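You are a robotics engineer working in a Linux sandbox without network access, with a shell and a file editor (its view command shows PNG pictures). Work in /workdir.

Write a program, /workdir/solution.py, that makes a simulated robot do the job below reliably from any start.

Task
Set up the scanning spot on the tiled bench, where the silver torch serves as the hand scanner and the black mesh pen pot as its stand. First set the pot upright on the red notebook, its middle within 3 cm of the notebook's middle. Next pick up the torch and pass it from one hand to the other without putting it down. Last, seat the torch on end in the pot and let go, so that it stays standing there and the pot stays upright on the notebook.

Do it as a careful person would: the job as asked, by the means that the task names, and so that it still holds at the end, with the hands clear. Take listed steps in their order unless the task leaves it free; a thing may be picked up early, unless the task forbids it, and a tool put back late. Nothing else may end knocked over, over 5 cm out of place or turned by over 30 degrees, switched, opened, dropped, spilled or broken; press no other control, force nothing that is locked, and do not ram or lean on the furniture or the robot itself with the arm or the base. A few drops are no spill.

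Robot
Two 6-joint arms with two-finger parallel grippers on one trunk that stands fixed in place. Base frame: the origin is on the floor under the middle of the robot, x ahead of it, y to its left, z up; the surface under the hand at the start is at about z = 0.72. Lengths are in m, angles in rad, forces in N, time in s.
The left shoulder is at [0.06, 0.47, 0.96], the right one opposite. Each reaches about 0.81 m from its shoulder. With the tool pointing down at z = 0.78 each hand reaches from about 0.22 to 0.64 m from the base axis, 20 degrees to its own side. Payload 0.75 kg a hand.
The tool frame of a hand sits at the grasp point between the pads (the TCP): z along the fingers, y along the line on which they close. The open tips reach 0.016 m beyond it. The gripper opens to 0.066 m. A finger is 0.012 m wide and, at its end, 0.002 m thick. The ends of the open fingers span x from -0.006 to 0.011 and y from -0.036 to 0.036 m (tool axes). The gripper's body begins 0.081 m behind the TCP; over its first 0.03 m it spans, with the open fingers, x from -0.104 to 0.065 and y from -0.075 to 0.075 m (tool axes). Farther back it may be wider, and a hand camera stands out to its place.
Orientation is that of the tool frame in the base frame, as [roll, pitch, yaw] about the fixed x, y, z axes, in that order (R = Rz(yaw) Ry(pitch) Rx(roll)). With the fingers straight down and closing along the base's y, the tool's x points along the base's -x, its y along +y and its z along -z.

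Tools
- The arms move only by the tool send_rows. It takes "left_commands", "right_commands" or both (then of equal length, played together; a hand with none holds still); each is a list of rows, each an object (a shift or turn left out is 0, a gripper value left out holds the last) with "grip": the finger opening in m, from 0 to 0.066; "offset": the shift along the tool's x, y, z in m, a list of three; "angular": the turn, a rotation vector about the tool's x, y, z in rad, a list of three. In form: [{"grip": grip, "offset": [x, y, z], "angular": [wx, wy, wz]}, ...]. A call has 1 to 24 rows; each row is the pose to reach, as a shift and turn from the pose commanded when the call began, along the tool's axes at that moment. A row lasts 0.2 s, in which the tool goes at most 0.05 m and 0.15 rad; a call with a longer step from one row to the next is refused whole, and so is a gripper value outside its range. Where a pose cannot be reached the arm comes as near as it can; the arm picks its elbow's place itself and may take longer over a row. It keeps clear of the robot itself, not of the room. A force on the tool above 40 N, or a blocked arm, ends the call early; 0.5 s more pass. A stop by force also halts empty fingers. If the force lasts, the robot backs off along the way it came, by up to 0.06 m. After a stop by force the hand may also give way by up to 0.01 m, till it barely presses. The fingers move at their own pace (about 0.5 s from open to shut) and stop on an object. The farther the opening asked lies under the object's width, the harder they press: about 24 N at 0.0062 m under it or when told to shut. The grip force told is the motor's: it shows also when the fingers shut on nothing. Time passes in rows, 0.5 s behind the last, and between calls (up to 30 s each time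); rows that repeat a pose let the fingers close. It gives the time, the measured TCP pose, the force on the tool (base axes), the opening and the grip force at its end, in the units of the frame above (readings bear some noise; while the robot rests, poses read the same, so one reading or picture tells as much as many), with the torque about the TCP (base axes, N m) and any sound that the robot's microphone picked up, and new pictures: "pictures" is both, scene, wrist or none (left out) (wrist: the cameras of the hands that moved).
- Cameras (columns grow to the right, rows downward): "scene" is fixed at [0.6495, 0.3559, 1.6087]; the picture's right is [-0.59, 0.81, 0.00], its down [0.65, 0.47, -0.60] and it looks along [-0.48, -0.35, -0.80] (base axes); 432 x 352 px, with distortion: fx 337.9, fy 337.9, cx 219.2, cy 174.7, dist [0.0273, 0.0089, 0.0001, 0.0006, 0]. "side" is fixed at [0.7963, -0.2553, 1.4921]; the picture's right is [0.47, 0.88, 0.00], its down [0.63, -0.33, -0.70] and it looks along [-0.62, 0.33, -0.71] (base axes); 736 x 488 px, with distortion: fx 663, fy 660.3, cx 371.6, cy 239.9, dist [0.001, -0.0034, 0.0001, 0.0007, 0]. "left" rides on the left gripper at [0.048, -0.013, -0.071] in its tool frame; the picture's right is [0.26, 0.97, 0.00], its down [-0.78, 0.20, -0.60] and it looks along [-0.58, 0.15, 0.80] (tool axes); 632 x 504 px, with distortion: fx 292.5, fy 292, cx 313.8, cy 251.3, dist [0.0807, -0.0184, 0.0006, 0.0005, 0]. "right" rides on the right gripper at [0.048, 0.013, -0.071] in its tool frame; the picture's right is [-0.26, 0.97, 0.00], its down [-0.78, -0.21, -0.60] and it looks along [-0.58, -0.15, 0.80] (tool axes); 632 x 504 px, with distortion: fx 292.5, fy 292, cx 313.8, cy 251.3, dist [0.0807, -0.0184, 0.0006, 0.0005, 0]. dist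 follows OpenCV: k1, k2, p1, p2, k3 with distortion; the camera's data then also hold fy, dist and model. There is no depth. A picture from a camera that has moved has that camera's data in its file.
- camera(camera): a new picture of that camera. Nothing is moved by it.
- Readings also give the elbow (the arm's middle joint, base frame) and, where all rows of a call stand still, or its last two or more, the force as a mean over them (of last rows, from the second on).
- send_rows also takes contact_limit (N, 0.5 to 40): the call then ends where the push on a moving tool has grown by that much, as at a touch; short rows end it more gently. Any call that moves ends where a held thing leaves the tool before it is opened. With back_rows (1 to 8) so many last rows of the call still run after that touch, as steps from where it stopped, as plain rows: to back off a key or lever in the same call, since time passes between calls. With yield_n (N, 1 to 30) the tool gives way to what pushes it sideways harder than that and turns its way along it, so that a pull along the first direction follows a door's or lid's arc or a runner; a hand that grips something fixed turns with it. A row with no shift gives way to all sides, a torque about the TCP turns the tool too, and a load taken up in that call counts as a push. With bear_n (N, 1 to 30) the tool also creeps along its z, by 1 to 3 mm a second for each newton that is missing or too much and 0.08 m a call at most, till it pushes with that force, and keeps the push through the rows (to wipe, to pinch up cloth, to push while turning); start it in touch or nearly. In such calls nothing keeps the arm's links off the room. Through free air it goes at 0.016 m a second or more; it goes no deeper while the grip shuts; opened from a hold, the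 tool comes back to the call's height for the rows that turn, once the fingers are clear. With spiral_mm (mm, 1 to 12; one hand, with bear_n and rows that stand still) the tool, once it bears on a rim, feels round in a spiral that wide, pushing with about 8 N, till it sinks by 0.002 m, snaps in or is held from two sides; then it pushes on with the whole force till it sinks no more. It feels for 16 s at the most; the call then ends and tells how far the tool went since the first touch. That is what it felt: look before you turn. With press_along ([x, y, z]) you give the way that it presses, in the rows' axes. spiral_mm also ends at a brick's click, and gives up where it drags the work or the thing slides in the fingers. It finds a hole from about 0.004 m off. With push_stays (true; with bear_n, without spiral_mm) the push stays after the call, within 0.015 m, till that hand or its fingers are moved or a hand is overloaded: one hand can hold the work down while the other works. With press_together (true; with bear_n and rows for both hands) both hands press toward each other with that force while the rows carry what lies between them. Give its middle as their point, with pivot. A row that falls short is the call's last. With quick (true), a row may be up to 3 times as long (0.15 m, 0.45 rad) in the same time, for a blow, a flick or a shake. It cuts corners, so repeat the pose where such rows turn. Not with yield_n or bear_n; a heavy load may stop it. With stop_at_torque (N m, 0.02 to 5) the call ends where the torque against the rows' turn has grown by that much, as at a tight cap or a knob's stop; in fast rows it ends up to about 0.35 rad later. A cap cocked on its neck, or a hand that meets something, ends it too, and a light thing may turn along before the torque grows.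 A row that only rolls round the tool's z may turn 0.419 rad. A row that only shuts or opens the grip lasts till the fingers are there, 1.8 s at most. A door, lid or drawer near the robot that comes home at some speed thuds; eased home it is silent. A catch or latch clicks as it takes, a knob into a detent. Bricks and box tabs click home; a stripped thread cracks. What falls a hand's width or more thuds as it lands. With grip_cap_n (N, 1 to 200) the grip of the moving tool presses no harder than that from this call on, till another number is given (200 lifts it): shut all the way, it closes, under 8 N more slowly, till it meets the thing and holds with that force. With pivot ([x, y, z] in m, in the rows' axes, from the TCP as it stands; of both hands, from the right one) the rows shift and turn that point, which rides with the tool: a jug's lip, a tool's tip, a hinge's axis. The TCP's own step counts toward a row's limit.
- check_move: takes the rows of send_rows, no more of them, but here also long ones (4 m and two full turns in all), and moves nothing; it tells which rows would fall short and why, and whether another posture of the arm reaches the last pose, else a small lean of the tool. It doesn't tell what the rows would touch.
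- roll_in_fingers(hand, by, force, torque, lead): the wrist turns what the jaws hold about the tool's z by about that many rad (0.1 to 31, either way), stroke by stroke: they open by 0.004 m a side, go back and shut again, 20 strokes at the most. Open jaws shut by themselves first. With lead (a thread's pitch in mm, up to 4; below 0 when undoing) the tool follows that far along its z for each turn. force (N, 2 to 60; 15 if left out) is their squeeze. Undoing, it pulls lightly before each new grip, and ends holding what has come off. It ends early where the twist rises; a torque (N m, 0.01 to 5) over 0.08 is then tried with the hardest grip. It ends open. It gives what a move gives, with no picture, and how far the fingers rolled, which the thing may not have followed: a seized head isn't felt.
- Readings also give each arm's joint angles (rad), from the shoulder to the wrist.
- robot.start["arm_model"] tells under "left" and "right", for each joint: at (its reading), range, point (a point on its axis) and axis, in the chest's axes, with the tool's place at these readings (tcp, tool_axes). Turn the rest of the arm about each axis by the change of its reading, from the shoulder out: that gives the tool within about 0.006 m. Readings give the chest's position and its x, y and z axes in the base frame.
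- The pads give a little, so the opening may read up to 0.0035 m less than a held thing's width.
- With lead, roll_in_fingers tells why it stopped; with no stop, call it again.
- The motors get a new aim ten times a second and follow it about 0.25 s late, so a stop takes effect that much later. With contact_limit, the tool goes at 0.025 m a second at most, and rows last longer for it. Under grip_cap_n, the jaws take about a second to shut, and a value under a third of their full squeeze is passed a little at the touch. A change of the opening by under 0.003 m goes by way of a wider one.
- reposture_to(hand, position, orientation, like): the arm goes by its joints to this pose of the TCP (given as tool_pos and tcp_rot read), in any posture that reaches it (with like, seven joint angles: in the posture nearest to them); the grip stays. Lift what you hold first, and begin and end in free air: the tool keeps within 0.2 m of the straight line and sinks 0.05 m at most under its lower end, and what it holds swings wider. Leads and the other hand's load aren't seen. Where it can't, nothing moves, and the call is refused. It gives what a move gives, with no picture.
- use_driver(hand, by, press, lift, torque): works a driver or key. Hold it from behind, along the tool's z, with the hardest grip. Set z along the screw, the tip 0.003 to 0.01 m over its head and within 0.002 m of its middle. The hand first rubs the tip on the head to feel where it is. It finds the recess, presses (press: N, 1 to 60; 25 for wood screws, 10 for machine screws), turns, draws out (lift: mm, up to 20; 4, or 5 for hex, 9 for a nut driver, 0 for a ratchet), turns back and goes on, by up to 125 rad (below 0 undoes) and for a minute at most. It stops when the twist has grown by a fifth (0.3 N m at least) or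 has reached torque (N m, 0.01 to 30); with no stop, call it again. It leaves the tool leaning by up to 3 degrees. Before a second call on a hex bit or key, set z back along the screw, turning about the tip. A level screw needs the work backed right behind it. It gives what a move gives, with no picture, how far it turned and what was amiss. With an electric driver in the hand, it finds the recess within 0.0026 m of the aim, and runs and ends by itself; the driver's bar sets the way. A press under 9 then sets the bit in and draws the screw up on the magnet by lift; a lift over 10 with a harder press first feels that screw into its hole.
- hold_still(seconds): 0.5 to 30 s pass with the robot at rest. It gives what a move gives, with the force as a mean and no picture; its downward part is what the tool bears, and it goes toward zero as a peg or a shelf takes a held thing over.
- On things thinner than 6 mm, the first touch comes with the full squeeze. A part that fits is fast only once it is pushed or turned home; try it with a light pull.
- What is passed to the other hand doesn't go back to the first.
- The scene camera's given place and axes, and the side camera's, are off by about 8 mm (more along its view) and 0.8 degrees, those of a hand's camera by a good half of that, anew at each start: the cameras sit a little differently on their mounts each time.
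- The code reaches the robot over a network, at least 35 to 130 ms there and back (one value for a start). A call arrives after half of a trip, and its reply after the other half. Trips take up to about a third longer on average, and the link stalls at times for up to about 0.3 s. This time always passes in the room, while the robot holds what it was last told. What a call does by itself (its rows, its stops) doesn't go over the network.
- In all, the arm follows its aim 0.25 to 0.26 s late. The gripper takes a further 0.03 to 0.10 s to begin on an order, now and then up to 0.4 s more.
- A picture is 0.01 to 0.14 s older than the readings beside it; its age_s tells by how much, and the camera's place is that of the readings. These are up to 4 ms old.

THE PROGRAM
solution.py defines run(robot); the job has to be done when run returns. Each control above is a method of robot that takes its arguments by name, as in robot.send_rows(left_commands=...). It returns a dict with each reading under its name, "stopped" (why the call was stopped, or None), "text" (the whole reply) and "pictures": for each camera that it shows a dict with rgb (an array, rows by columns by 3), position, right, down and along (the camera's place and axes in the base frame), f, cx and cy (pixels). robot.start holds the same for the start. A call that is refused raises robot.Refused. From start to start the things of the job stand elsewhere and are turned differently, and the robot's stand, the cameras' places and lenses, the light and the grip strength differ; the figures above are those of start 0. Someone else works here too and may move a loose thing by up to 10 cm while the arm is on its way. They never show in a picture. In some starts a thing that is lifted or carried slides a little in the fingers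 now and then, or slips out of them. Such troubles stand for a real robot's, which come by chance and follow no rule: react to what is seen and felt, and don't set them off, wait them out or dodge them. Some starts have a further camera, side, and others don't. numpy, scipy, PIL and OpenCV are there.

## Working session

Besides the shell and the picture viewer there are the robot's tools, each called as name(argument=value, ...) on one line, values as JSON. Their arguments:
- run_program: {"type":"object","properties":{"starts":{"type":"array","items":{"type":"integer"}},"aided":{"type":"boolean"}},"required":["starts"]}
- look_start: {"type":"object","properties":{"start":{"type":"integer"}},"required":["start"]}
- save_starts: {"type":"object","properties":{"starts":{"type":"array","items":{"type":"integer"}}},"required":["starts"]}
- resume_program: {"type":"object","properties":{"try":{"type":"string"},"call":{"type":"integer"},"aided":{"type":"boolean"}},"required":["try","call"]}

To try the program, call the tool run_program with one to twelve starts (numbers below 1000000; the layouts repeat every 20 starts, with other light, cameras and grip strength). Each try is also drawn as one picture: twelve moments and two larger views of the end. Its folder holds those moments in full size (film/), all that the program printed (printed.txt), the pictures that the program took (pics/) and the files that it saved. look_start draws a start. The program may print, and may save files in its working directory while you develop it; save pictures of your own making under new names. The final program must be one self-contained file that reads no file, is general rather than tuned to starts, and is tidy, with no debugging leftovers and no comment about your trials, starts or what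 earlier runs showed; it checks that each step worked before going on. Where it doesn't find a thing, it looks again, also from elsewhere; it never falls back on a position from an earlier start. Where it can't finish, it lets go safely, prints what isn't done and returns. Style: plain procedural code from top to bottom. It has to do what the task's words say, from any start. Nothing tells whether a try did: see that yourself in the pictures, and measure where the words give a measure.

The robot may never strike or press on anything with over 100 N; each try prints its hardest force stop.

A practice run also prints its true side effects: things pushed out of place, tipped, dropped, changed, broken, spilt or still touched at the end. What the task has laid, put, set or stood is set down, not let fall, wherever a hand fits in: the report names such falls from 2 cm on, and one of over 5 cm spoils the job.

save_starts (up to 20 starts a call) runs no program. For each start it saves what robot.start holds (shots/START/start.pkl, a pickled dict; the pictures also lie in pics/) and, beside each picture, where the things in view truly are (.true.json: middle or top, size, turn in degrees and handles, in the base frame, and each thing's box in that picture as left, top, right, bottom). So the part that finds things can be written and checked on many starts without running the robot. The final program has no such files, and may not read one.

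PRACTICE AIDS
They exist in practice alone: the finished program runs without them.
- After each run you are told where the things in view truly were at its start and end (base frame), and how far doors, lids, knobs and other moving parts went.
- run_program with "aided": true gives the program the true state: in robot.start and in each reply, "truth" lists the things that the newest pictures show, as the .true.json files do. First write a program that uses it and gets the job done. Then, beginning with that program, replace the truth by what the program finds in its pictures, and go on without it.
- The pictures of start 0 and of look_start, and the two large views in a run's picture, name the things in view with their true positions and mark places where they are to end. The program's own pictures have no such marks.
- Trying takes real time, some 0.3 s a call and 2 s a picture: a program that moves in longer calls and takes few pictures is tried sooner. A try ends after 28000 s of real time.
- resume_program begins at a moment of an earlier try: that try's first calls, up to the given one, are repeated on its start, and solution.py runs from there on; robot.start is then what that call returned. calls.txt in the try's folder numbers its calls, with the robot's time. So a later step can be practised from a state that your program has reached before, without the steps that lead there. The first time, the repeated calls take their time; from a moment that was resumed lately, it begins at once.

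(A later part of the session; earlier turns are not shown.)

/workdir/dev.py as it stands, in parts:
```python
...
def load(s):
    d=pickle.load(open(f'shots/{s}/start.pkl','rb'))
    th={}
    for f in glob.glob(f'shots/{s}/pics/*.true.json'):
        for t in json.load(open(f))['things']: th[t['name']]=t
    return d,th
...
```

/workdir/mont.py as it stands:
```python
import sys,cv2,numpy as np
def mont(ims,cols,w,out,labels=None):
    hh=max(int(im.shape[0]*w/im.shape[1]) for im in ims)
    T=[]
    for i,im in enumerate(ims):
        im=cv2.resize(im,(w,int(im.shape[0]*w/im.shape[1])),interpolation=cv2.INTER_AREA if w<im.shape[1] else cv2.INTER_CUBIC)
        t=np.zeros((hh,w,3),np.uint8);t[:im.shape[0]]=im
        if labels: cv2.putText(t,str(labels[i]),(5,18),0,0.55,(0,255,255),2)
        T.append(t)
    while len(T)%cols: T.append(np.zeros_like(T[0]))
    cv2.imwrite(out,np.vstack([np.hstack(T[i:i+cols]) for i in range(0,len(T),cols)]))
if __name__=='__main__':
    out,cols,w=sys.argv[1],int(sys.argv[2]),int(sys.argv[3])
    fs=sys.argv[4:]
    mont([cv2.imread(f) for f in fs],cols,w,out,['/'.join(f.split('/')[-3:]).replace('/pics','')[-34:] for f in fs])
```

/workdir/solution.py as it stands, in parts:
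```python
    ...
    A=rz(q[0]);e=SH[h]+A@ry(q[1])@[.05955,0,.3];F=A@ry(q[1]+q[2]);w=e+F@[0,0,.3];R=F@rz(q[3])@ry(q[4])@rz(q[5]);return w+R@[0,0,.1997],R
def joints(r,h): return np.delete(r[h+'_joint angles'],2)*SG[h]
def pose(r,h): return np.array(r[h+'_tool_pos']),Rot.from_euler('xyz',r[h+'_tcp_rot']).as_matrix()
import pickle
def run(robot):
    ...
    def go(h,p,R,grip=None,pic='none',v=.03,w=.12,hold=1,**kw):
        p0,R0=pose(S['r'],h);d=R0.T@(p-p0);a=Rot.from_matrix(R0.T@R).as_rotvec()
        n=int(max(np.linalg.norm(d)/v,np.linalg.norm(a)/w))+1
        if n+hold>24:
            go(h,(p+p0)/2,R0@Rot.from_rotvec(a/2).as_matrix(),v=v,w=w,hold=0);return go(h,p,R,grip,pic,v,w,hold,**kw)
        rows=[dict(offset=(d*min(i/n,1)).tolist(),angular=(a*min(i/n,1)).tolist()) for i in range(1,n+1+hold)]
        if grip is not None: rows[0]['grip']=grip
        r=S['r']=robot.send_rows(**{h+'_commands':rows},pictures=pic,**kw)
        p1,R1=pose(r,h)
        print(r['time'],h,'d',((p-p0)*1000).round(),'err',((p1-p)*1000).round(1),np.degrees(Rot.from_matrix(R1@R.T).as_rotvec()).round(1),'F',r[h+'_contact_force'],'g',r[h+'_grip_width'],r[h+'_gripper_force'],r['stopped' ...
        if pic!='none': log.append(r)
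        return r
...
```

View /workdir/v/a.png

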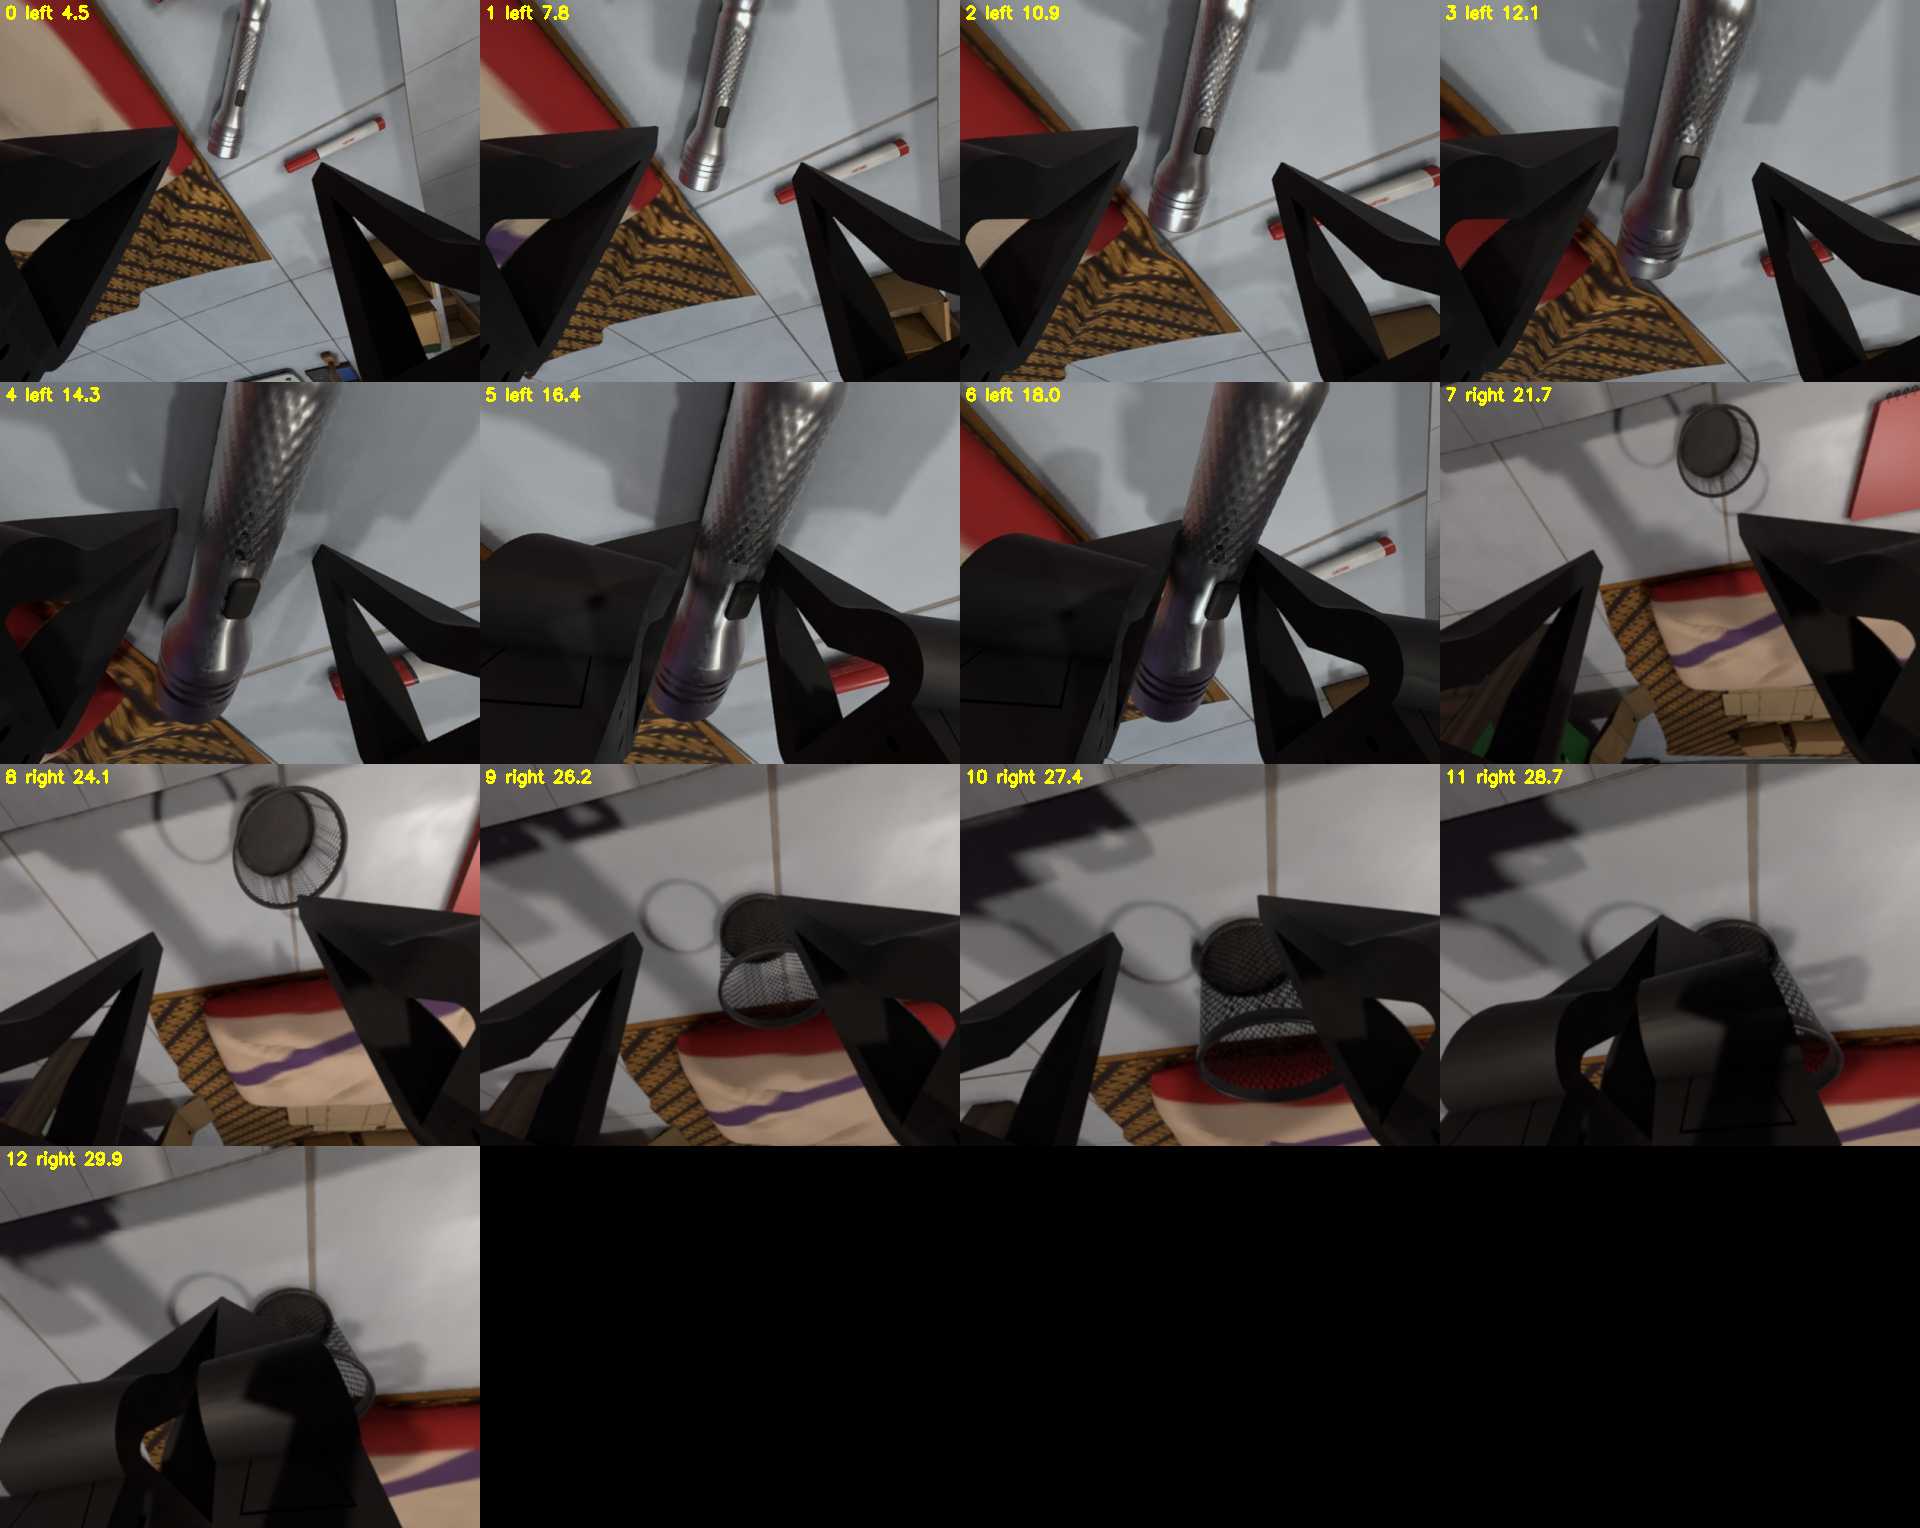

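```bash
cd /workdir; grep -A22 '^14.3' runs/002_start0/printed.txt | cut -c1-400 | grep -v right_; mkdir -p src; cat > src/a_motion.py <<'E'
"""Set the pen pot on the notebook, pass the torch from hand to hand and stand it in the pot."""
import itertools

import cv2
import numpy as np
from scipy.spatial.transform import Rotation

UP = np.array([0.0, 0.0, 1.0])
BENCH_Z = 0.72
BOOK_SIZE = (0.149, 0.210)
BOOK_Z = BENCH_Z + 0.013
POT_RADIUS, POT_HEIGHT = 0.040, 0.098
TORCH_LENGTH = 0.167
TORCH_Z = BENCH_Z + 0.019

OPEN = 0.066
OTHER = {"left": "right", "right": "left"}
SIDE = {"left": 1.0, "right": -1.0}
SHOULDER = {hand: np.array([0.06, 0.47 * side, 0.96]) for hand, side in SIDE.items()}
JOINT_SIGN = {"left": np.array([-1, 1, 1, -1, 1, -1]), "right": np.ones(6)}
JOINT_LOW = np.array([-3.05, -1.81, 0.03, -3.05, -1.83, -3.05])
JOINT_HIGH = np.array([3.05, 1.22, 3.10, 3.05, 2.19, 3.05])
UPPER_ARM, ELBOW_BEND, FOREARM, WRIST_TO_TCP = 0.3059, 0.196, 0.300, 0.1997
DECK_FRONT, DECK_TOP = 0.18, 0.835
# Balls (x, y, z, radius, in the tool frame) that enclose a gripper behind its fingertips.
HAND_BALLS = np.array([
    [-0.085, 0, -0.112, 0.033], [-0.045, 0, -0.125, 0.025], [0.050, 0, -0.075, 0.020],
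    [0, 0.050, -0.098, 0.035], [0, -0.050, -0.098, 0.035], [0, 0, -0.100, 0.040],
    [0, 0.042, -0.052, 0.024], [0, -0.042, -0.052, 0.024], [0, 0, -0.150, 0.038]])

RNG = np.random.default_rng(0)
readings = {}


# ---------------------------------------------------------------- geometry

def unit(v):
    return v / (np.linalg.norm(v, axis=-1, keepdims=True) + 1e-12)


def norm(v):
    return np.linalg.norm(v, axis=-1)


def about(axis, angle):
    """Rotation matrices about the x, y or z axis."""
    i, j = {"x": (1, 2), "y": (2, 0), "z": (0, 1)}[axis]
    rot = np.tile(np.eye(3), np.shape(angle) + (1, 1))
    rot[..., i, i] = rot[..., j, j] = np.cos(angle)
    rot[..., j, i], rot[..., i, j] = np.sin(angle), -np.sin(angle)
    return rot


def turned(rot, v):
    return np.einsum("...ij,...j->...i", rot, v)


def turn_onto(a, b):
    """The smallest rotation that takes direction a to direction b."""
    across = np.cross(a, b)
    return Rotation.from_rotvec(unit(across) * np.arctan2(norm(across), a @ b)).as_matrix()


def at_height(point, z):
    return point * [1, 1, 0] + z * UP


def bearing(hand, point):
    way = point - SHOULDER[hand]
    return np.arctan2(way[..., 1], way[..., 0])


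def grid(*values):
    return np.stack(np.meshgrid(*values, indexing="ij"), -1).reshape(-1, len(values))


def climb(score, guess, spread, rounds=10, count=200):
    """Cross-entropy search for the parameters near a guess that score highest."""
    mean, cov = np.array(guess, float), np.diag(np.square(spread))
    best = mean
    for _ in range(rounds):
        trials = np.vstack([best, mean, RNG.multivariate_normal(mean, cov, count)])
        scores = score(trials)
        elite = trials[np.argsort(-scores)[:count // 8]]
        best, mean, cov = elite[0], elite.mean(0), 0.8 * np.cov(elite.T) + 0.2 * cov
    return best, scores.max()


# ---------------------------------------------------------------- arm model

def tool(hand):
    return (np.array(readings[hand + "_tool_pos"]),
            Rotation.from_euler("xyz", readings[hand + "_tcp_rot"]).as_matrix())


def joints(hand):
    return np.delete(readings[hand + "_joint angles"], 2) * JOINT_SIGN[hand]


def forward(hand, q):
    """Elbow, wrist, TCP and tool axes at the given joint angles."""
    plane = about("z", q[..., 0])
    elbow = SHOULDER[hand] + UPPER_ARM * (plane @ about("y", q[..., 1] + ELBOW_BEND))[..., 2]
    forearm = plane @ about("y", q[..., 1] + q[..., 2])
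    wrist = elbow + FOREARM * forearm[..., 2]
    rot = forearm @ about("z", q[..., 3]) @ about("y", q[..., 4]) @ about("z", q[..., 5])
    return elbow, wrist, wrist + WRIST_TO_TCP * rot[..., 2], rot


def inverse(hand, pos, rot, like=None):
    """Joint angles for tool poses, and a cost that passes 10 where a pose is out of reach."""
    way = pos - WRIST_TO_TCP * rot[..., 2] - SHOULDER[hand]
    span = norm(way)
    reach = np.clip(span, 0.05, UPPER_ARM + FOREARM - 1e-4)
    bend = np.arccos((reach ** 2 - UPPER_ARM ** 2 - FOREARM ** 2) / (2 * UPPER_ARM * FOREARM))
    upper = np.arccos(way[..., 2] / span) - np.arctan2(FOREARM * np.sin(bend), UPPER_ARM + FOREARM * np.cos(bend))
    swing = np.arctan2(way[..., 1], way[..., 0])
    w = np.swapaxes(about("z", swing) @ about("y", upper + bend), -1, -2) @ rot
    options, costs = [], []
    for s in (1, -1):
        q = np.stack([swing, upper - ELBOW_BEND, bend + ELBOW_BEND,
                      np.arctan2(s * w[..., 1, 2], s * w[..., 0, 2]), s * np.arccos(np.clip(w[..., 2, 2], -1, 1)),
                      np.arctan2(s * w[..., 2, 1], -s * w[..., 2, 0])], -1)
        slack = np.minimum(q - JOINT_LOW, JOINT_HIGH - q).min(-1)
        cost = 10 * np.square(np.maximum(0.3 - slack, 0) / 0.25)
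        cost = cost + 10 * (np.maximum(span - 0.55, 0) / 0.051) ** 4 + 10 * np.square(np.maximum(0.25 - span, 0) / 0.12)
        cost = cost + 2 * np.square(np.maximum(0.45 - np.abs(q[..., 4]), 0) / 0.45)
        cost = cost + 0.08 * q[..., 3] ** 2 + 0.02 * q[..., 5] ** 2 + 20 * np.maximum(np.abs(swing) - 1.6, 0)
        if like is not None:
            cost = cost + 20 * np.maximum(np.abs(q - like).max(-1) - 1.2, 0)
        options.append(q)
        costs.append(cost)
    return np.where((costs[0] <= costs[1])[..., None], *options), np.minimum(*costs)


def arm_balls(hand, q, load=()):
    """Middles and radii of balls round the gripper, what it carries, and the forearm."""
    elbow, wrist, pos, rot = forward(hand, q)
    balls = np.vstack([HAND_BALLS, *load])
    on_hand = pos[..., None, :] + turned(rot[..., None, :, :], balls[:, :3])
    on_arm = wrist[..., None, :] + np.linspace(0, 1, 5)[:, None] * (elbow - wrist)[..., None, :]
    return np.concatenate([on_hand, on_arm], -2), np.r_[balls[:, 3], [0.045] * 5]


def gap_between(a, b):
    return (norm(a[0][..., :, None, :] - b[0][..., None, :, :]) - a[1][:, None] - b[1]).min((-1, -2))


def room(balls, floor, posts=()):
    """Least gap from balls to a floor height, the robot's deck and upright posts (foot, radius, top)."""
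    middle, radius = balls
    gaps = [middle[..., 2] - floor,
            np.hypot(np.maximum(middle[..., 0] - DECK_FRONT, 0), np.maximum(middle[..., 2] - DECK_TOP, 0))]
    for foot, wide, top in posts:
        gaps.append(np.hypot(np.maximum(norm((middle - foot)[..., :2]) - wide, 0), np.maximum(middle[..., 2] - top, 0)))
    return (np.min(gaps, 0) - radius).min(-1)


def crowding(gap, wanted):
    """A cost that is nil with the wanted gap and passes 10 where nothing is left of it."""
    return 10 * np.square(np.maximum(1 - gap / wanted, 0))


# ---------------------------------------------------------------- moving

def send(robot, hand, rows, **options):
    reply = robot.send_rows(**{hand + "_commands": rows}, **options)
    readings.update(reply)
    return reply["stopped"]


def slide(robot, hand, pos, rot=None, step=0.02, **options):
    """Move the tool along a straight line; gives the reason if it was stopped."""
    here, axes = tool(hand)
    shift = axes.T @ (pos - here)
    turn = np.zeros(3) if rot is None else Rotation.from_matrix(axes.T @ rot).as_rotvec()
    count = min(int(max(norm(shift) / step, norm(turn) / 0.08)) + 1, 23)
    shares = np.r_[np.arange(1, count + 1) / count, 1]
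    return send(robot, hand, [{"offset": list(s * shift), "angular": list(s * turn)} for s in shares], **options)


def settle(robot, hand, pos, rot, step=0.02, within=0.003):
    """Slide to a pose and take up what the soft joints leave over."""
    for _ in range(3):
        here, axes = tool(hand)
        if norm(pos - here) < within and Rotation.from_matrix(axes.T @ rot).magnitude() < 8 * within:
            break
        if slide(robot, hand, pos, rot, step):
            break


def set_grip(robot, hand, width):
    send(robot, hand, [{"grip": width}] * 3)
    return readings[hand + "_grip_width"]


def swing_to(robot, hand, q):
    _, _, pos, rot = forward(hand, q)
    readings.update(robot.reposture_to(hand=hand, position=list(pos),
                                       orientation=list(Rotation.from_matrix(rot).as_euler("xyz")),
                                       like=list(np.insert(q * JOINT_SIGN[hand], 2, 0))))
    return readings["stopped"]


def travel(robot, hand, goal, posts=(), load=()):
    """Go by the joints to a posture, over a raised one where the direct way is too tight."""
    start, other = joints(hand), arm_balls(OTHER[hand], joints(OTHER[hand]))
    changes = grid([0, 0.5, 1], [0, -0.3, 0.3], [0, -0.2, -0.4, -0.7], [0, -0.3, 0.3, 0.6], [0, 0.5, 1])
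    vias = start + np.repeat(changes[:, [0, 4]], 3, 1) * (goal - start)
    vias[:, :3] += changes[:, 1:4]
    vias = np.vstack([(start + goal) / 2, np.clip(vias, JOINT_LOW + 0.1, JOINT_HIGH - 0.1)])
    shares = np.linspace(0, 1, 12)[:, None, None]
    balls = arm_balls(hand, np.concatenate([start + shares * (vias - start), vias + shares * (goal - vias)]), load)
    gaps = np.minimum(room(balls, BENCH_Z + 0.07, posts), gap_between(balls, other))
    lack = np.maximum(min(0.035, gaps[0, 0], gaps[-1, 0]) - 0.003 - gaps.min(0), 0)
    best = np.argmin(200 * lack + norm(vias - vias[0]))
    if best and swing_to(robot, hand, vias[best]):
        return
    swing_to(robot, hand, goal)


def rest_posture(hand):
    return np.array([-0.35 * SIDE[hand], -0.1, 1.55, 0, 1.5, 0])


def view_posture(hand, target, distance, steep=1.0, heading=None, posts=(), others=None):
    """A posture from which the hand's camera sees a point just beyond the fingertips."""
    others = [joints(OTHER[hand])] if others is None else others
    lens = np.array([0.048, -0.013 * SIDE[hand], -0.071])
    wanted = np.array([bearing(hand, target) if heading is None else heading, steep, distance])
    weight = np.array([0.5 if heading is None else 4, 4, 300])

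    def posture(x):
        rot = about("z", x[..., 0]) @ about("y", np.pi / 2 + x[..., 1] + 0.24)
        sight = turned(rot, np.array([-np.sin(0.24), 0, np.cos(0.24)]))
        return inverse(hand, target - x[..., 2:] * sight - turned(rot, lens), rot)

    def score(x):
        q, cost = posture(x)
        balls = arm_balls(hand, q, [[0, 0, 0, 0.04]])
        gaps = [room(balls, BENCH_Z + 0.06, posts)] + [gap_between(balls, arm_balls(OTHER[hand], o)) for o in others]
        return -cost - crowding(np.min(gaps, 0), 0.05) - np.square(x - wanted) @ weight

    return posture(climb(score, wanted, [0.5, 0.3, 0.05])[0])[0]
E
cat > src/proto.py <<'E'

import pickle
LOG=[]
def T(name):
    return next((t for t in readings['truth'] if t['name']==name),None)
def snap(robot,cam,tag):
    r=robot.camera(camera=cam);readings['truth']=r['truth']
    p=dict(r['pictures'][cam]);p['png']=cv2.imencode('.png',p.pop('rgb'))[1]
    LOG.append(dict(tag=tag,cam=cam,pic=p,readings={k:v for k,v in readings.items() if k not in('pictures','text','arm_model')}))
def say(tag,hand,name=None,want=None):
    p,R=tool(hand);t=T(name) if name else None
    s=f"{readings['time']:6.1f} {tag:12s} {hand[0]} {p.round(3)} q{joints(hand).round(2)} g{readings[hand+'_grip_width']:.4f}/{readings[hand+'_gripper_force']} F{readings[hand+'_contact_force']}"
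    if want is not None: s+=f" err{((p-want)*1000).round()}"
    if t: s+=f" | {name} {t['centre']} tilt {t['tilt']} intool {((np.array(t['centre'])-p)@R*1000).round()}"
    print(s,readings['stopped'] or '')

def pinch_pose(hand,foot,side,lean,yaw):
    rot=about('z',bearing(hand,foot)+yaw)@about('y',np.pi-lean)
    return foot+(POT_HEIGHT-0.010)*UP+(side*(POT_RADIUS-.002))[...,None]*rot[...,1],rot
def plan_pot(foot,goal):
    X=grid([1,-1],np.radians(np.arange(0,41,5)),np.radians(np.arange(-90,91,10)));out=[]
    for hand in SIDE:
        cost=8*X[:,1]**2+.2*X[:,2]**2
        for f in(foot,goal):
            q,c=inverse(hand,*pinch_pose(hand,f,*X.T));cost=cost+c+crowding(room(arm_balls(hand,q),BENCH_Z+.05),.025)
        out.append((cost.min(),hand,X[cost.argmin()]))
    return min(out,key=lambda o:o[0])
def torch_grasp(axis,flip,lean,roll):
    return about('z',np.arctan2(axis[1],axis[0])+flip)@about('x',roll)@about('y',np.pi-lean)
def side_grip(yaw,pitch): return about('z',yaw)@about('y',np.pi/2+pitch)
def run(robot):
    try: job(robot)
    finally: pickle.dump(LOG,open('log.pkl','wb'))
def job(robot):
    np.set_printoptions(suppress=True,linewidth=200)
    readings.update(robot.start)
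    foot=at_height(np.array(T('pen pot')['centre']),BENCH_Z);goal=at_height(np.array(T('notebook')['centre']),BOOK_Z);tc=np.array(T('torch')['centre'])
    for h in SIDE: travel(robot,h,rest_posture(h));say('rest',h,want=forward(h,rest_posture(h))[2])
    for k in range(3):
        c,hand,x=plan_pot(foot,goal);print('pot plan',c,hand,x);eye=OTHER[hand]
        pos,rot=pinch_pose(hand,foot,*x);posts=[(foot,.04,.82)]
        travel(robot,hand,view_posture(hand,foot+.05*UP,.28,1.2,posts=posts),posts);snap(robot,hand,'pot_far');say('view',hand)
        travel(robot,hand,inverse(hand,pos+.055*UP,rot)[0],posts);say('above',hand,want=pos+.055*UP);settle(robot,hand,pos+.055*UP,rot);snap(robot,hand,'pot_near')
        f=at_height(np.array(T('pen pot')['centre']),BENCH_Z)
        if norm(f-foot)<.005:break
        print('POT MOVED');foot=f;slide(robot,hand,pos+.13*UP)
    settle(robot,hand,pos,rot);snap(robot,hand,'pot_in');say('in',hand,'pen pot')
    set_grip(robot,hand,0);say('shut',hand,'pen pot')
    settle(robot,hand,pos+.04*UP,rot,.01);snap(robot,hand,'pot_held');say('lift',hand,'pen pot')
    p2,r2=pinch_pose(hand,goal,*x)
    travel(robot,eye,view_posture(eye,goal+.02*UP,.36,.9,others=[joints(hand),inverse(hand,p2+.027*UP,r2)[0]]));snap(robot,eye,'book')
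    for k in range(3):
        p2,r2=pinch_pose(hand,goal,*x)
        settle(robot,hand,p2+.027*UP,r2);snap(robot,eye,'pot_hover');say('hover',hand,'pen pot')
        g=at_height(np.array(T('notebook')['centre']),BOOK_Z)
        if norm(g-goal)<.005:break
        print('BOOK MOVED');goal=g
    slide(robot,hand,p2+.012*UP,r2);say('low',hand,'pen pot')
    slide(robot,hand,p2-.012*UP,r2,.004,contact_limit=6);say('down',hand,'pen pot')
    set_grip(robot,hand,.045);say('open',hand,'pen pot')
    slide(robot,hand,tool(hand)[0]+.09*UP);say('up',hand,'pen pot')
    posts=[(goal,.04,.835)]
    travel(robot,hand,rest_posture(hand),posts);snap(robot,eye,'pot_set')
    if eye=='right':travel(robot,eye,rest_posture(eye),posts)
    pot=at_height(np.array(T('pen pot')['centre']),BOOK_Z);posts=[(pot,.04,.835)]
    for k in range(3):
        travel(robot,'left',view_posture('left',tc,.30,1.15,posts=posts),posts);snap(robot,'left','torch_far')
        t=T('torch');tc=at_height(np.array(t['centre']),TORCH_Z+.002);ax=np.array([np.cos(np.radians(t['yaw'])),np.sin(np.radians(t['yaw'])),0])
        X=grid([0,np.pi],np.radians(np.arange(-50,51,5)),np.radians(np.arange(-20,21,5)))
        R=torch_grasp(ax,*X.T);q,c=inverse('left',tc,R)
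        c=c+3*X[:,1]**2+20*X[:,2]**2+.5*(X[:,0]==0)+crowding(room(arm_balls('left',q),BENCH_Z,posts),.02)
        i=c.argmin();rot=R[i];print('torch plan',c[i],np.degrees(X[i]))
        pre=tc-.07*rot[:,2]
        travel(robot,'left',inverse('left',pre+.06*UP,rot,q[i])[0],posts);say('above','left',want=pre+.06*UP);settle(robot,'left',pre,rot);snap(robot,'left','torch_near')
        if norm((np.array(T('torch')['centre'])-tc)[:2])<.005:break
        print('TORCH MOVED');slide(robot,'left',pre+.08*UP);tc=np.array(T('torch')['centre'])
    settle(robot,'left',tc+.01*UP,rot);slide(robot,'left',tc-.003*UP,rot,.004,contact_limit=6);snap(robot,'left','torch_in');say('in','left','torch')
    set_grip(robot,'left',0);say('shut','left','torch')
    head=rot.T@ax;load=[np.r_[s*head,.025] for s in(-.065,0,.065)]
    slide(robot,'left',tc+.16*UP-.04*rot[:,2]);snap(robot,'left','torch_held');say('lift','left','torch')
    # seat plan
    X=grid(bearing('right',pot)+np.radians(np.arange(-60,61,5)),np.radians(np.arange(5,46,5)))
    R=side_grip(*X.T);seat=pot+.147*UP;q,c=inverse('right',seat,R);q2,c2=inverse('right',seat+.125*UP,R,q)
    c=c+c2+3*(X[:,1]-.4)**2+crowding(room(arm_balls('right',q),BENCH_Z+.06,posts),.025)+.3*norm(q-q2)**2
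    i=c.argmin();srot=R[i];pitch=X[i,1];qs=q2[i];print('seat plan',c[i],np.degrees(X[i]),q[i].round(2),qs.round(2))
    spot=pot+.14*unit((foot-pot)*[1,1,0])
    tl=np.array([np.cross([0,1,0],-head),[0,1,0],-head])
    def poses(x):
        fr=about('x',x[...,3])@about('y',x[...,4]);p=x[...,:3]
        rl=fr@about('z',x[...,5])@tl;rr=fr@side_grip(x[...,6],pitch+0*x[...,6])
        return (p,rl),(p+.058*fr[...,2],rr)
    def score(x):
        cost=40*norm((x[:,:3]-spot)[:,:2])**2+3*(x[:,2]-.9)+2*(x[:,3]**2+x[:,4]**2);B=[]
        for h,(p,r) in zip(SIDE,poses(x)):
            q,c=inverse(h,p,r);q2,c2=inverse(h,p-.07*r[...,2],r,q);B.append(arm_balls(h,q))
            cost=cost+c+c2+crowding(room(arm_balls(h,q,load if h=='left' else ()),BENCH_Z+.07,posts),.04)
        return -cost-crowding(gap_between(*B),.05)
    seeds=np.c_[np.tile(np.r_[spot[:2],.97,0,0],(4,1)),np.arange(4)*np.pi/2,[bearing('right',spot)]*4]
    x,sc=max((climb(score,s,[.05,.05,.04,.3,.3,.6,.4],14,400) for s in seeds),key=lambda o:o[1]);print('handover',sc,x.round(2),spot)
    (pl,rl),(pr,rr)=poses(x)
    travel(robot,'left',inverse('left',pl,rl)[0],posts,load);say('offer','left','torch',pl);settle(robot,'left',pl,rl);snap(robot,'left','torch_offer');say('offer','left','torch',pl)
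    pre=pr-.07*rr[:,2]
    travel(robot,'right',inverse('right',pre,rr,inverse('right',pr,rr)[0])[0],posts+[(pl,.03,pl[2]+.09)]);settle(robot,'right',pre,rr);snap(robot,'right','take_near');say('pre','right','torch',pre)
    settle(robot,'right',pr,rr);snap(robot,'right','take_in');say('in','right','torch',pr)
    set_grip(robot,'right',0);say('shut','right','torch',pr)
    set_grip(robot,'left',OPEN);say('open','right','torch',pr)
    slide(robot,'left',pl-.08*rl[:,2]);snap(robot,'right','taken');say('back','right','torch',pr)
    tall=[(pot,.04,1.03)]
    b=bearing('left',pot)
    travel(robot,'left',view_posture('left',pot+.07*UP,.27,.75,b-.5,tall,[joints('right'),qs]),posts);snap(robot,'left','seat0')
    hov=seat+.125*UP
    hl=[np.r_[srot.T@(-s*UP),.025] for s in(.05,.12)]
    travel(robot,'right',qs,posts,hl);settle(robot,'right',hov,srot);snap(robot,'left','seatA');say('hover','right','torch',hov)
    travel(robot,'left',view_posture('left',pot+.07*UP,.27,.75,b+.5,tall),tall);snap(robot,'left','seatB')
    d=(np.array(T('pen pot')['centre'])-T('torch')['centre'])*[1,1,0];print('offset',d)
    settle(robot,'right',hov+d,srot);say('hover','right','torch')
    slide(robot,'right',seat+d+.085*UP,srot,.01);say('enter','right','torch',seat+d+.085*UP)
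    slide(robot,'right',seat+d+.02*UP,srot,.005,contact_limit=8);say('low','right','torch',seat+d+.02*UP)
    slide(robot,'right',seat+d-.02*UP,srot,.004,contact_limit=6);snap(robot,'left','seated');say('down','right','torch',seat+d)
    set_grip(robot,'right',OPEN);say('open','right','torch')
    slide(robot,'right',tool('right')[0]-.07*srot[:,2]+.015*UP);snap(robot,'left','end');say('back','right','torch')
E
cat src/a_motion.py src/proto.py > solution.py
```

```text
14.3 left d [  1.   0. -49.] err [-4.7  1.5 16.1] [0.4 0.7 0. ] F [2.0, -1.2, -5.4] g 0.0659 0.2 stopped in row 8 (left hand): the force on the tool changed by as much as was asked; the commanded pose now lies on the row's line, as far along as the tool got [-0.47  0.57  1.96 -0.    0.63 -1.25]
time: 14.3
left_tool_pos: [0.4003, 0.2985, 0.7361]
left_tcp_rot: [3.128, -0.003, -2.356]
left_contact_force: [2.0, -1.2, -5.4]
left_moment: [-0.17, -0.32, 0.01]
left_grip_width: 0.0659
left_gripper_force: 0.2
left_joint angles: [0.468, 0.567, 0.0, 1.96, 0.0, 0.628, 1.251]
left_elbow: [0.2486, 0.3757, 1.1805]
left joints allow a turn about the tool's z of: [4.189, -1.745]
chest position: [0.0, -0.0001, 0.9599]
chest axes: [[1.0, 0.0, 0.0], [0.0, 1.0, 0.0], [0.0, 0.0, 1.0]]
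15.2 left d [0. 0. 4.] err [-1.7  0.5 -2.4] [0.4 0.8 0. ] F [11.6, -6.5, -9.3] g 0.0659 0.1 None [-0.47  0.56  1.97 -0.    0.63 -1.25]
```

run_program(starts=[1,6], aided=true)

```text
start 1: the program crashed; ended at 43 s after 38 calls; force stops 0; side effects: torch is still touched; picture: runs/003_start1/film.png
truly, at the start (base frame, m): pen pot middle [0.396, -0.203, 0.769], turned -86.0 degrees; notebook middle [0.305, 0.031, 0.726], turned 6.0 degrees; torch middle [0.296, 0.343, 0.742], turned -158.0 degrees; low wooden cupboard middle [1.047, -0.762, 0.95], turned -90.0 degrees; marker pen middle [0.33, 0.439, 0.729], turned 0.0 degrees
truly, at the end (base frame, m): pen pot middle [0.297, 0.031, 0.782], turned -62.0 degrees; notebook middle [0.305, 0.031, 0.726], turned 6.0 degrees; torch middle [0.298, 0.341, 0.936], turned -158.0 degrees; low wooden cupboard middle [1.047, -0.762, 0.95], turned -90.0 degrees; marker pen middle [0.33, 0.439, 0.729], turned 0.0 degrees; first lid wing of the open box middle [0.373, 0.743, 0.819], turned to 6.0 degrees (shut 90.0, open 0.0)
truly, parts that move: first lid wing of the open box turns from 90 (shut) to 0 (open) degrees: 6 at the start, 6 to 6 on the way, 6 at the end; first side wall of the open box turns from 90 (shut) to 0 (open) degrees: 90 at the start, 90 to 90 on the way, 90 at the end
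31, 0.782] tilt 0 intool [ -1. -31. 126.] 
torch plan 0.03424925694637119 [180.  -5.   0.]
  32.5 above        l [0.296 0.348 0.869] q[-0.43 -0.03  2.3  -0.08  0.95 -0.76] g0.0660/0.0 F[-9.0, 4.7, 2.0] err[-6.  2. -2.] 
  37.9 in           l [0.294 0.343 0.738] q[-0.45  0.38  2.38 -0.16  0.44 -0.69] g0.0660/0.0 F[0.9, -1.1, 10.2] | torch [0.296, 0.343, 0.742] tilt 0 intool [-1. -0. -4.] 
  39.6 shut         l [0.292 0.347 0.737] q[-0.44  0.38  2.39 -0.16  0.44 -0.68] g0.0260/20.8 F[-1.6, 7.8, 14.3] | torch [0.295, 0.344, 0.742] tilt 0 intool [-1. -4. -5.] 
  42.6 lift         l [0.294 0.343 0.931] q[-0.44 -0.14  2.18 -0.08  1.2  -0.8 ] g0.0260/20.8 F[0.1, 0.3, -11.4] | torch [0.298, 0.341, 0.936] tilt 1 intool [-2. -3. -5.] 
seat plan 0.1580771811726251 [64.68332755 15.        ] [ 1.13  0.54  2.06  0.   -0.76 -0.  ] [ 1.13  0.22  2.01  0.   -0.39 -0.  ]
handover -0.22818192283315544 [ 0.37 -0.1   0.92 -0.07 -0.05  4.8   1.01] [ 0.3515496  -0.09793542  0.733     ]
Traceback (most recent call last):
  File "solution.py", line 276, in run
    try: job(robot)
         ~~~^^^^^^^
  File "solution.py", line 345, in job
    travel(robot,'left',inverse('left',pl,rl)[0],posts,load);say('offer','left','torch',pl);settle(robot,'left',pl,rl);snap(robot,'left','torch_offer');say('offer','left','torch',pl)
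    ~~~~~~^^^^^^^^^^^^^^^^^^^^^^^^^^^^^^^^^^^^^^^^^^^^^^^^^^
  File "solution.py", line 219, in travel
    swing_to(robot, hand, goal)
    ~~~~~~~~^^^^^^^^^^^^^^^^^^^
  File "solution.py", line 199, in swing_to
    readings.update(robot.reposture_to(hand=hand, position=list(pos),
                    ~~~~~~~~~~~~~~~~~~^^^^^^^^^^^^^^^^^^^^^^^^^^^^^^^
Refused: it found no way there; nothing moved

start 6: the program ran to its end; ended at 90 s after 74 calls; force stops 0; side effects: none; picture: runs/003_start6/film.png
truly, at the start (base frame, m): pen pot middle [0.33, -0.078, 0.769], turned -175.0 degrees; notebook middle [0.536, 0.147, 0.726], turned -112.0 degrees; torch middle [0.716, 0.23, 0.742], turned -69.0 degrees; low wooden cupboard middle [0.237, -1.173, 0.95], turned -135.0 degrees; striped cushion middle [0.582, -0.309, 0.75]
truly, at the end (base frame, m): pen pot middle [0.527, 0.146, 0.782], turned -145.0 degrees; notebook middle [0.536, 0.147, 0.726], turned -112.0 degrees; torch middle [0.534, 0.149, 0.819], turned -97.0 degrees; low wooden cupboard middle [0.237, -1.173, 0.95], turned -135.0 degrees; first lid wing of the open box middle [0.825, 0.368, 0.819], turned to 6.0 degrees (shut 90.0, open 0.0)
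truly, parts that move: first lid wing of the open box turns from 90 (shut) to 0 (open) degrees: 6 at the start, 6 to 6 on the way, 6 at the end; first side wall of the open box turns from 90 (shut) to 0 (open) degrees: 90 at the start, 90 to 90 on the way, 90 at the end; tuck flap of the open box turns from 90 (shut) to 0 (open) degrees: 4 at the start, 4 to 4 on the way, 4 at the end; lid of the open box turns from 90 (shut) to -10 (open) degrees: -8 at the start, -8 to -8 on the way, -8 at the end; rim fold of the open box turns from 90 (shut) to 0 (open) degrees: 90 at the start, 90 to 90 on the way, 90 at the end; locking flap of the open box turns from 90 (shut) to 0 (open) degrees: 90 at the start, 90 to 90 on the way, 90 at the end; front wall of the open box turns from 90 (shut) to 0 (open) degrees: 90 at the start, 90 to 90 on the way, 90 at the end; back wall of the open box turns from 90 (shut) to 0 (open) degrees: 90 at the start, 90 to 90 on the way, 90 at the end
2.6, 2.3, 5.9] err[-1. -0. -2.] | torch [0.417, 0.035, 0.912] tilt 83 intool [64.  3. 68.] 
  62.0 in           r [0.424 0.039 0.975] q[ 0.92  0.52  1.76 -0.18 -0.63  0.14] g0.0657/0.0 F[-10.7, -15.9, 1.9] err[ 0. -1. -2.] | torch [0.421, 0.037, 0.913] tilt 84 intool [62.  2.  2.] 
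  64.1 shut         r [0.418 0.044 0.975] q[ 0.93  0.52  1.76 -0.17 -0.63  0.17] g0.0241/31.9 F[-7.1, -8.0, 4.6] err[-6.  4. -2.] | torch [0.421, 0.037, 0.913] tilt 84 intool [62. -9.  1.] 
  65.5 open         r [0.42  0.043 0.974] q[ 0.93  0.52  1.76 -0.17 -0.63  0.14] g0.0228/27.0 F[-6.8, -7.8, 2.9] err[-4.  3. -3.] | torch [0.428, 0.032, 0.911] tilt 86 intool [ 63. -13.   0.] 
  67.3 back         r [0.42  0.043 0.974] q[ 0.93  0.53  1.76 -0.17 -0.63  0.14] g0.0228/27.3 F[-6.2, -6.8, 2.0] err[-4.  3. -3.] | torch [0.428, 0.033, 0.911] tilt 86 intool [ 63. -12.   1.] 
  75.6 hover        r [0.528 0.146 0.992] q[ 0.92  0.97  0.76 -0.03  0.02  0.03] g0.0228/26.7 F[19.6, 28.6, -3.3] err[  1.   0. -13.] | torch [0.526, 0.133, 0.93] tilt 91 intool [63. -7.  0.] 
offset [ 0.001  0.013 -0.   ]
  80.9 hover        r [0.526 0.16  1.003] q[ 0.94  1.03  0.62 -0.08  0.1   0.08] g0.0228/27.0 F[-18.9, -32.3, -3.4] | torch [0.527, 0.146, 0.941] tilt 90 intool [63. -9.  1.] 
  82.5 enter        r [0.53  0.162 0.972] q[ 0.93  1.09  0.62 -0.27  0.03  0.27] g0.0228/27.0 F[0.6, 6.9, 2.2] err[2. 3. 7.] | torch [0.531, 0.147, 0.909] tilt 90 intool [63. -9. -1.] 
  85.3 low          r [0.527 0.159 0.944] q[ 0.93  1.1   0.69  0.21 -0.03 -0.21] g0.0228/26.9 F[-23.0, -12.0, 1.2] err[-1.  0. 44.] | torch [0.529, 0.146, 0.882] tilt 91 intool [63. -9.  2.] stopped in row 7 (right hand): the force on the tool changed by as much as was asked; the commanded pose now lies on the row's line, as far along as the tool got
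  86.8 down         r [0.528 0.159 0.942] q[ 0.93  1.1   0.69  0.29 -0.04 -0.29] g0.0228/27.0 F[-2.9, -1.8, -0.3] err[ 0.  0. 62.] | torch [0.529, 0.146, 0.881] tilt 90 intool [62. -9.  1.] stopped in row 4 (right hand): the force on the tool changed by as much as was asked; the commanded pose now lies on the row's line, as far along as the tool got
  88.3 open         r [0.528 0.159 0.942] q[ 0.93  1.1   0.69  0.3  -0.04 -0.3 ] g0.0658/0.1 F[-5.3, -2.5, -1.1] | torch [0.534, 0.148, 0.819] tilt 93 intool [122. -12.  17.] 
  89.9 back         r [0.487 0.105 0.955] q[ 0.94  0.78  1.26  0.05 -0.27 -0.05] g0.0658/0.2 F[14.4, 21.2, -5.5] | torch [0.534, 0.149, 0.819] tilt 93 intool [120. -11.  89.]
```

```bash
cd /workdir; head -22 runs/003_start6/printed.txt | cut -c1-210; head -12 runs/003_start1/printed.txt | cut -c1-210; cat >> dev.py <<'E'
def log(run):
    L=pickle.load(open(f'runs/{run}/log.pkl','rb'))
    for e in L:
        e['pic']['rgb']=cv2.imdecode(e['pic']['png'],1);e['th']={t['name']:t for t in e['readings'].get('truth',[])}
    return L
E
python3 - <<'E'
from dev import *
L=log('003_start6')
mont([e['pic']['rgb'][...,::-1] for e in L],5,400,'v/a.png',[e['tag'] for e in L])
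E
```

```text
   1.6 rest         l [0.406 0.342 1.094] q[-0.36 -0.07  1.54 -0.    1.51 -0.01] g0.0660/0.1 F[12.7, -5.3, 7.6] err[  3.  -3. -11.] 
   3.3 rest         r [ 0.406 -0.341  1.093] q[ 0.36 -0.07  1.54 -0.    1.51  0.01] g0.0658/0.0 F[14.7, 5.9, 7.9] err[  3.   3. -11.] 
pot plan 0.3693209749319789 left [-1.          0.17453293 -0.52359878]
   5.0 view         l [ 0.316 -0.018  0.956] q[-1.09  0.61  1.03 -0.    1.35  0.01] g0.0660/0.0 F[-9.8, 18.9, -3.3] 
   6.4 above        l [ 0.292 -0.07   0.854] q[-1.14  0.87  0.89 -0.08  1.26  0.51] g0.0660/0.0 F[-10.6, 23.9, 0.3] err[-0.  6. -8.] 
  11.9 in           l [ 0.292 -0.076  0.807] q[-1.14  0.93  0.95 -0.09  1.12  0.53] g0.0660/0.1 F[2.2, -4.9, 5.3] | pen pot [0.33, -0.078, 0.769] tilt 0 intool [ 7. 38. 37.] 
  13.6 shut         l [ 0.292 -0.075  0.806] q[-1.14  0.93  0.95 -0.09  1.12  0.53] g0.0037/33.2 F[-3.6, 6.7, 4.8] | pen pot [0.327, -0.078, 0.77] tilt 1 intool [ 6. 35. 35.] 
  17.0 lift         l [ 0.292 -0.076  0.848] q[-1.14  0.88  0.89 -0.09  1.22  0.52] g0.0036/32.7 F[3.9, -7.7, -7.6] | pen pot [0.328, -0.079, 0.812] tilt 0 intool [ 6. 36. 36.] 
  22.4 hover        l [0.404 0.04  0.85 ] q[-0.86  0.7   1.23 -0.13  1.07  0.63] g0.0036/33.2 F[-4.3, 6.4, -0.7] | pen pot [0.438, 0.045, 0.811] tilt 1 intool [ 8. 35. 38.] stopped in row 15 (left hand): the ar
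  24.7 low          l [0.497 0.129 0.837] q[-0.63  0.73  1.22 -0.1   1.04  0.54] g0.0036/33.2 F[-10.6, 7.5, 1.6] | pen pot [0.528, 0.146, 0.798] tilt 1 intool [ 9. 35. 38.] 
  25.9 down         l [0.497 0.129 0.831] q[-0.63  0.74  1.22 -0.1   1.03  0.54] g0.0036/33.0 F[-5.4, 3.8, -3.0] | pen pot [0.527, 0.146, 0.793] tilt 0 intool [ 9. 34. 37.] stopped in row 3 (left hand): the for
  27.3 open         l [0.497 0.13  0.833] q[-0.63  0.74  1.21 -0.1   1.04  0.53] g0.0448/0.1 F[-9.7, 6.7, -0.7] | pen pot [0.527, 0.146, 0.782] tilt 0 intool [10. 34. 50.] 
  29.1 up           l [0.496 0.13  0.906] q[-0.63  0.68  1.08 -0.09  1.27  0.51] g0.0448/0.0 F[-1.6, -1.0, -8.9] | pen pot [0.527, 0.146, 0.782] tilt 0 intool [ 19.  37. 122.] 
torch plan 21.392003276041127 [180. -40. -20.]
  36.6 above        l [0.681 0.264 0.846] q[-0.2   0.85  1.14 -0.74  0.64 -1.5 ] g0.0448/0.1 F[2.7, -0.8, 5.3] err[-2. -2. -5.] 
  42.4 in           l [0.715 0.227 0.744] q[-0.24  1.23  0.75 -0.73  0.61 -1.56] g0.0448/0.1 F[-3.0, -0.8, -0.8] | torch [0.716, 0.23, 0.742] tilt 0 intool [-3. -1. -0.] stopped in row 5 (left hand): the force 
  43.9 shut         l [0.716 0.228 0.744] q[-0.24  1.23  0.74 -0.73  0.61 -1.56] g0.0279/32.7 F[-3.3, 0.0, -0.1] | torch [0.714, 0.229, 0.742] tilt 0 intool [-2.  2.  0.] 
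  46.7 lift         l [0.692 0.249 0.903] q[-0.22  0.84  0.94 -0.58  0.82 -1.74] g0.0280/33.0 F[-2.0, -1.2, -10.8] | torch [0.691, 0.252, 0.896] tilt 2 intool [-6.  2.  3.] 
seat plan 13.860634289129695 [52.83361972 10.        ] [ 0.92  1.15  0.8   0.   -0.21  0.  ] [ 0.92  0.96  0.76 -0.    0.03 -0.  ]
handover -0.30756508087854256 [ 0.43  0.04  0.92  0.08 -0.05  4.17  1.03] [0.43454384 0.04087218 0.733     ]
  51.6 offer        l [0.429 0.047 0.912] q[-0.6   0.75  1.1  -0.8   1.34  1.72] g0.0280/33.0 F[-1.2, 0.8, 2.5] err[ 2.  3. -7.] | torch [0.421, 0.038, 0.91] tilt 83 intool [-7. -2. 10.] 
  54.6 offer        l [0.425 0.044 0.912] q[-0.61  0.75  1.11 -0.81  1.34  1.73] g0.0280/33.2 F[-5.2, 2.7, -9.8] err[-2. -0. -8.] | torch [0.417, 0.036, 0.909] tilt 83 intool [-6. -2. 10.] 
   1.6 rest         l [0.406 0.342 1.094] q[-0.35 -0.07  1.54 -0.    1.51 -0.  ] g0.0660/0.1 F[13.3, -6.0, 7.1] err[  3.  -3. -11.] 
   3.2 rest         r [ 0.407 -0.342  1.094] q[ 0.35 -0.06  1.54 -0.    1.51  0.  ] g0.0661/0.1 F[14.7, 5.9, 6.5] err[  4.   3. -11.] 
pot plan 0.008021199505710216 right [1.         0.         0.17453293]
   4.6 view         r [ 0.37  -0.242  0.968] q[ 0.63  0.05  1.83  0.    1.13 -0.04] g0.0661/0.1 F[2.8, 1.1, 5.7] 
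   6.1 above        r [ 0.364 -0.184  0.859] q[ 0.75  0.38  1.74  0.    1.04 -0.09] g0.0661/0.2 F[-11.4, -11.4, 1.6] err[-4. -6. -4.] 
   9.5 in           r [ 0.368 -0.176  0.809] q[ 0.76  0.48  1.77  0.    0.88 -0.09] g0.0661/0.0 F[3.1, 2.2, 4.5] | pen pot [0.396, -0.203, 0.769] tilt 0 intool [  2. -39.  40.] 
  11.2 shut         r [ 0.368 -0.176  0.808] q[ 0.76  0.48  1.77 -0.    0.88 -0.08] g0.0024/20.9 F[-1.5, -2.3, 6.5] | pen pot [0.391, -0.2, 0.77] tilt 2 intool [  3. -32.  39.] 
  14.2 lift         r [ 0.366 -0.177  0.848] q[ 0.76  0.41  1.74  0.    1.   -0.09] g0.0024/21.4 F[0.5, 1.7, -8.2] | pen pot [0.389, -0.201, 0.81] tilt 2 intool [  2. -33.  38.] 
  20.7 hover        r [0.269 0.042 0.85 ] q[ 1.18  0.83  0.98 -0.    1.33 -0.1 ] g0.0025/20.9 F[-7.0, -15.5, 0.0] | pen pot [0.298, 0.033, 0.806] tilt 3 intool [  0. -31.  44.] 
  21.8 low          r [0.269 0.045 0.835] q[ 1.18  0.85  0.98  0.    1.3  -0.1 ] g0.0025/20.7 F[-1.1, -2.8, 2.0] | pen pot [0.299, 0.036, 0.792] tilt 3 intool [  1. -31.  43.] 
  22.9 down         r [0.268 0.043 0.833] q[ 1.18  0.86  0.99  0.    1.31 -0.1 ] g0.0025/21.0 F[-7.3, -16.7, -2.7] | pen pot [0.298, 0.033, 0.789] tilt 3 intool [  1. -31.  44.] stopped in row 3 (right hand): t
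  24.7 open         r [0.268 0.043 0.832] q[ 1.18  0.85  0.99  0.    1.3  -0.1 ] g0.0450/0.1 F[0.1, -1.6, -0.5] | pen pot [0.297, 0.031, 0.782] tilt 0 intool [  4. -31.  50.] 
```

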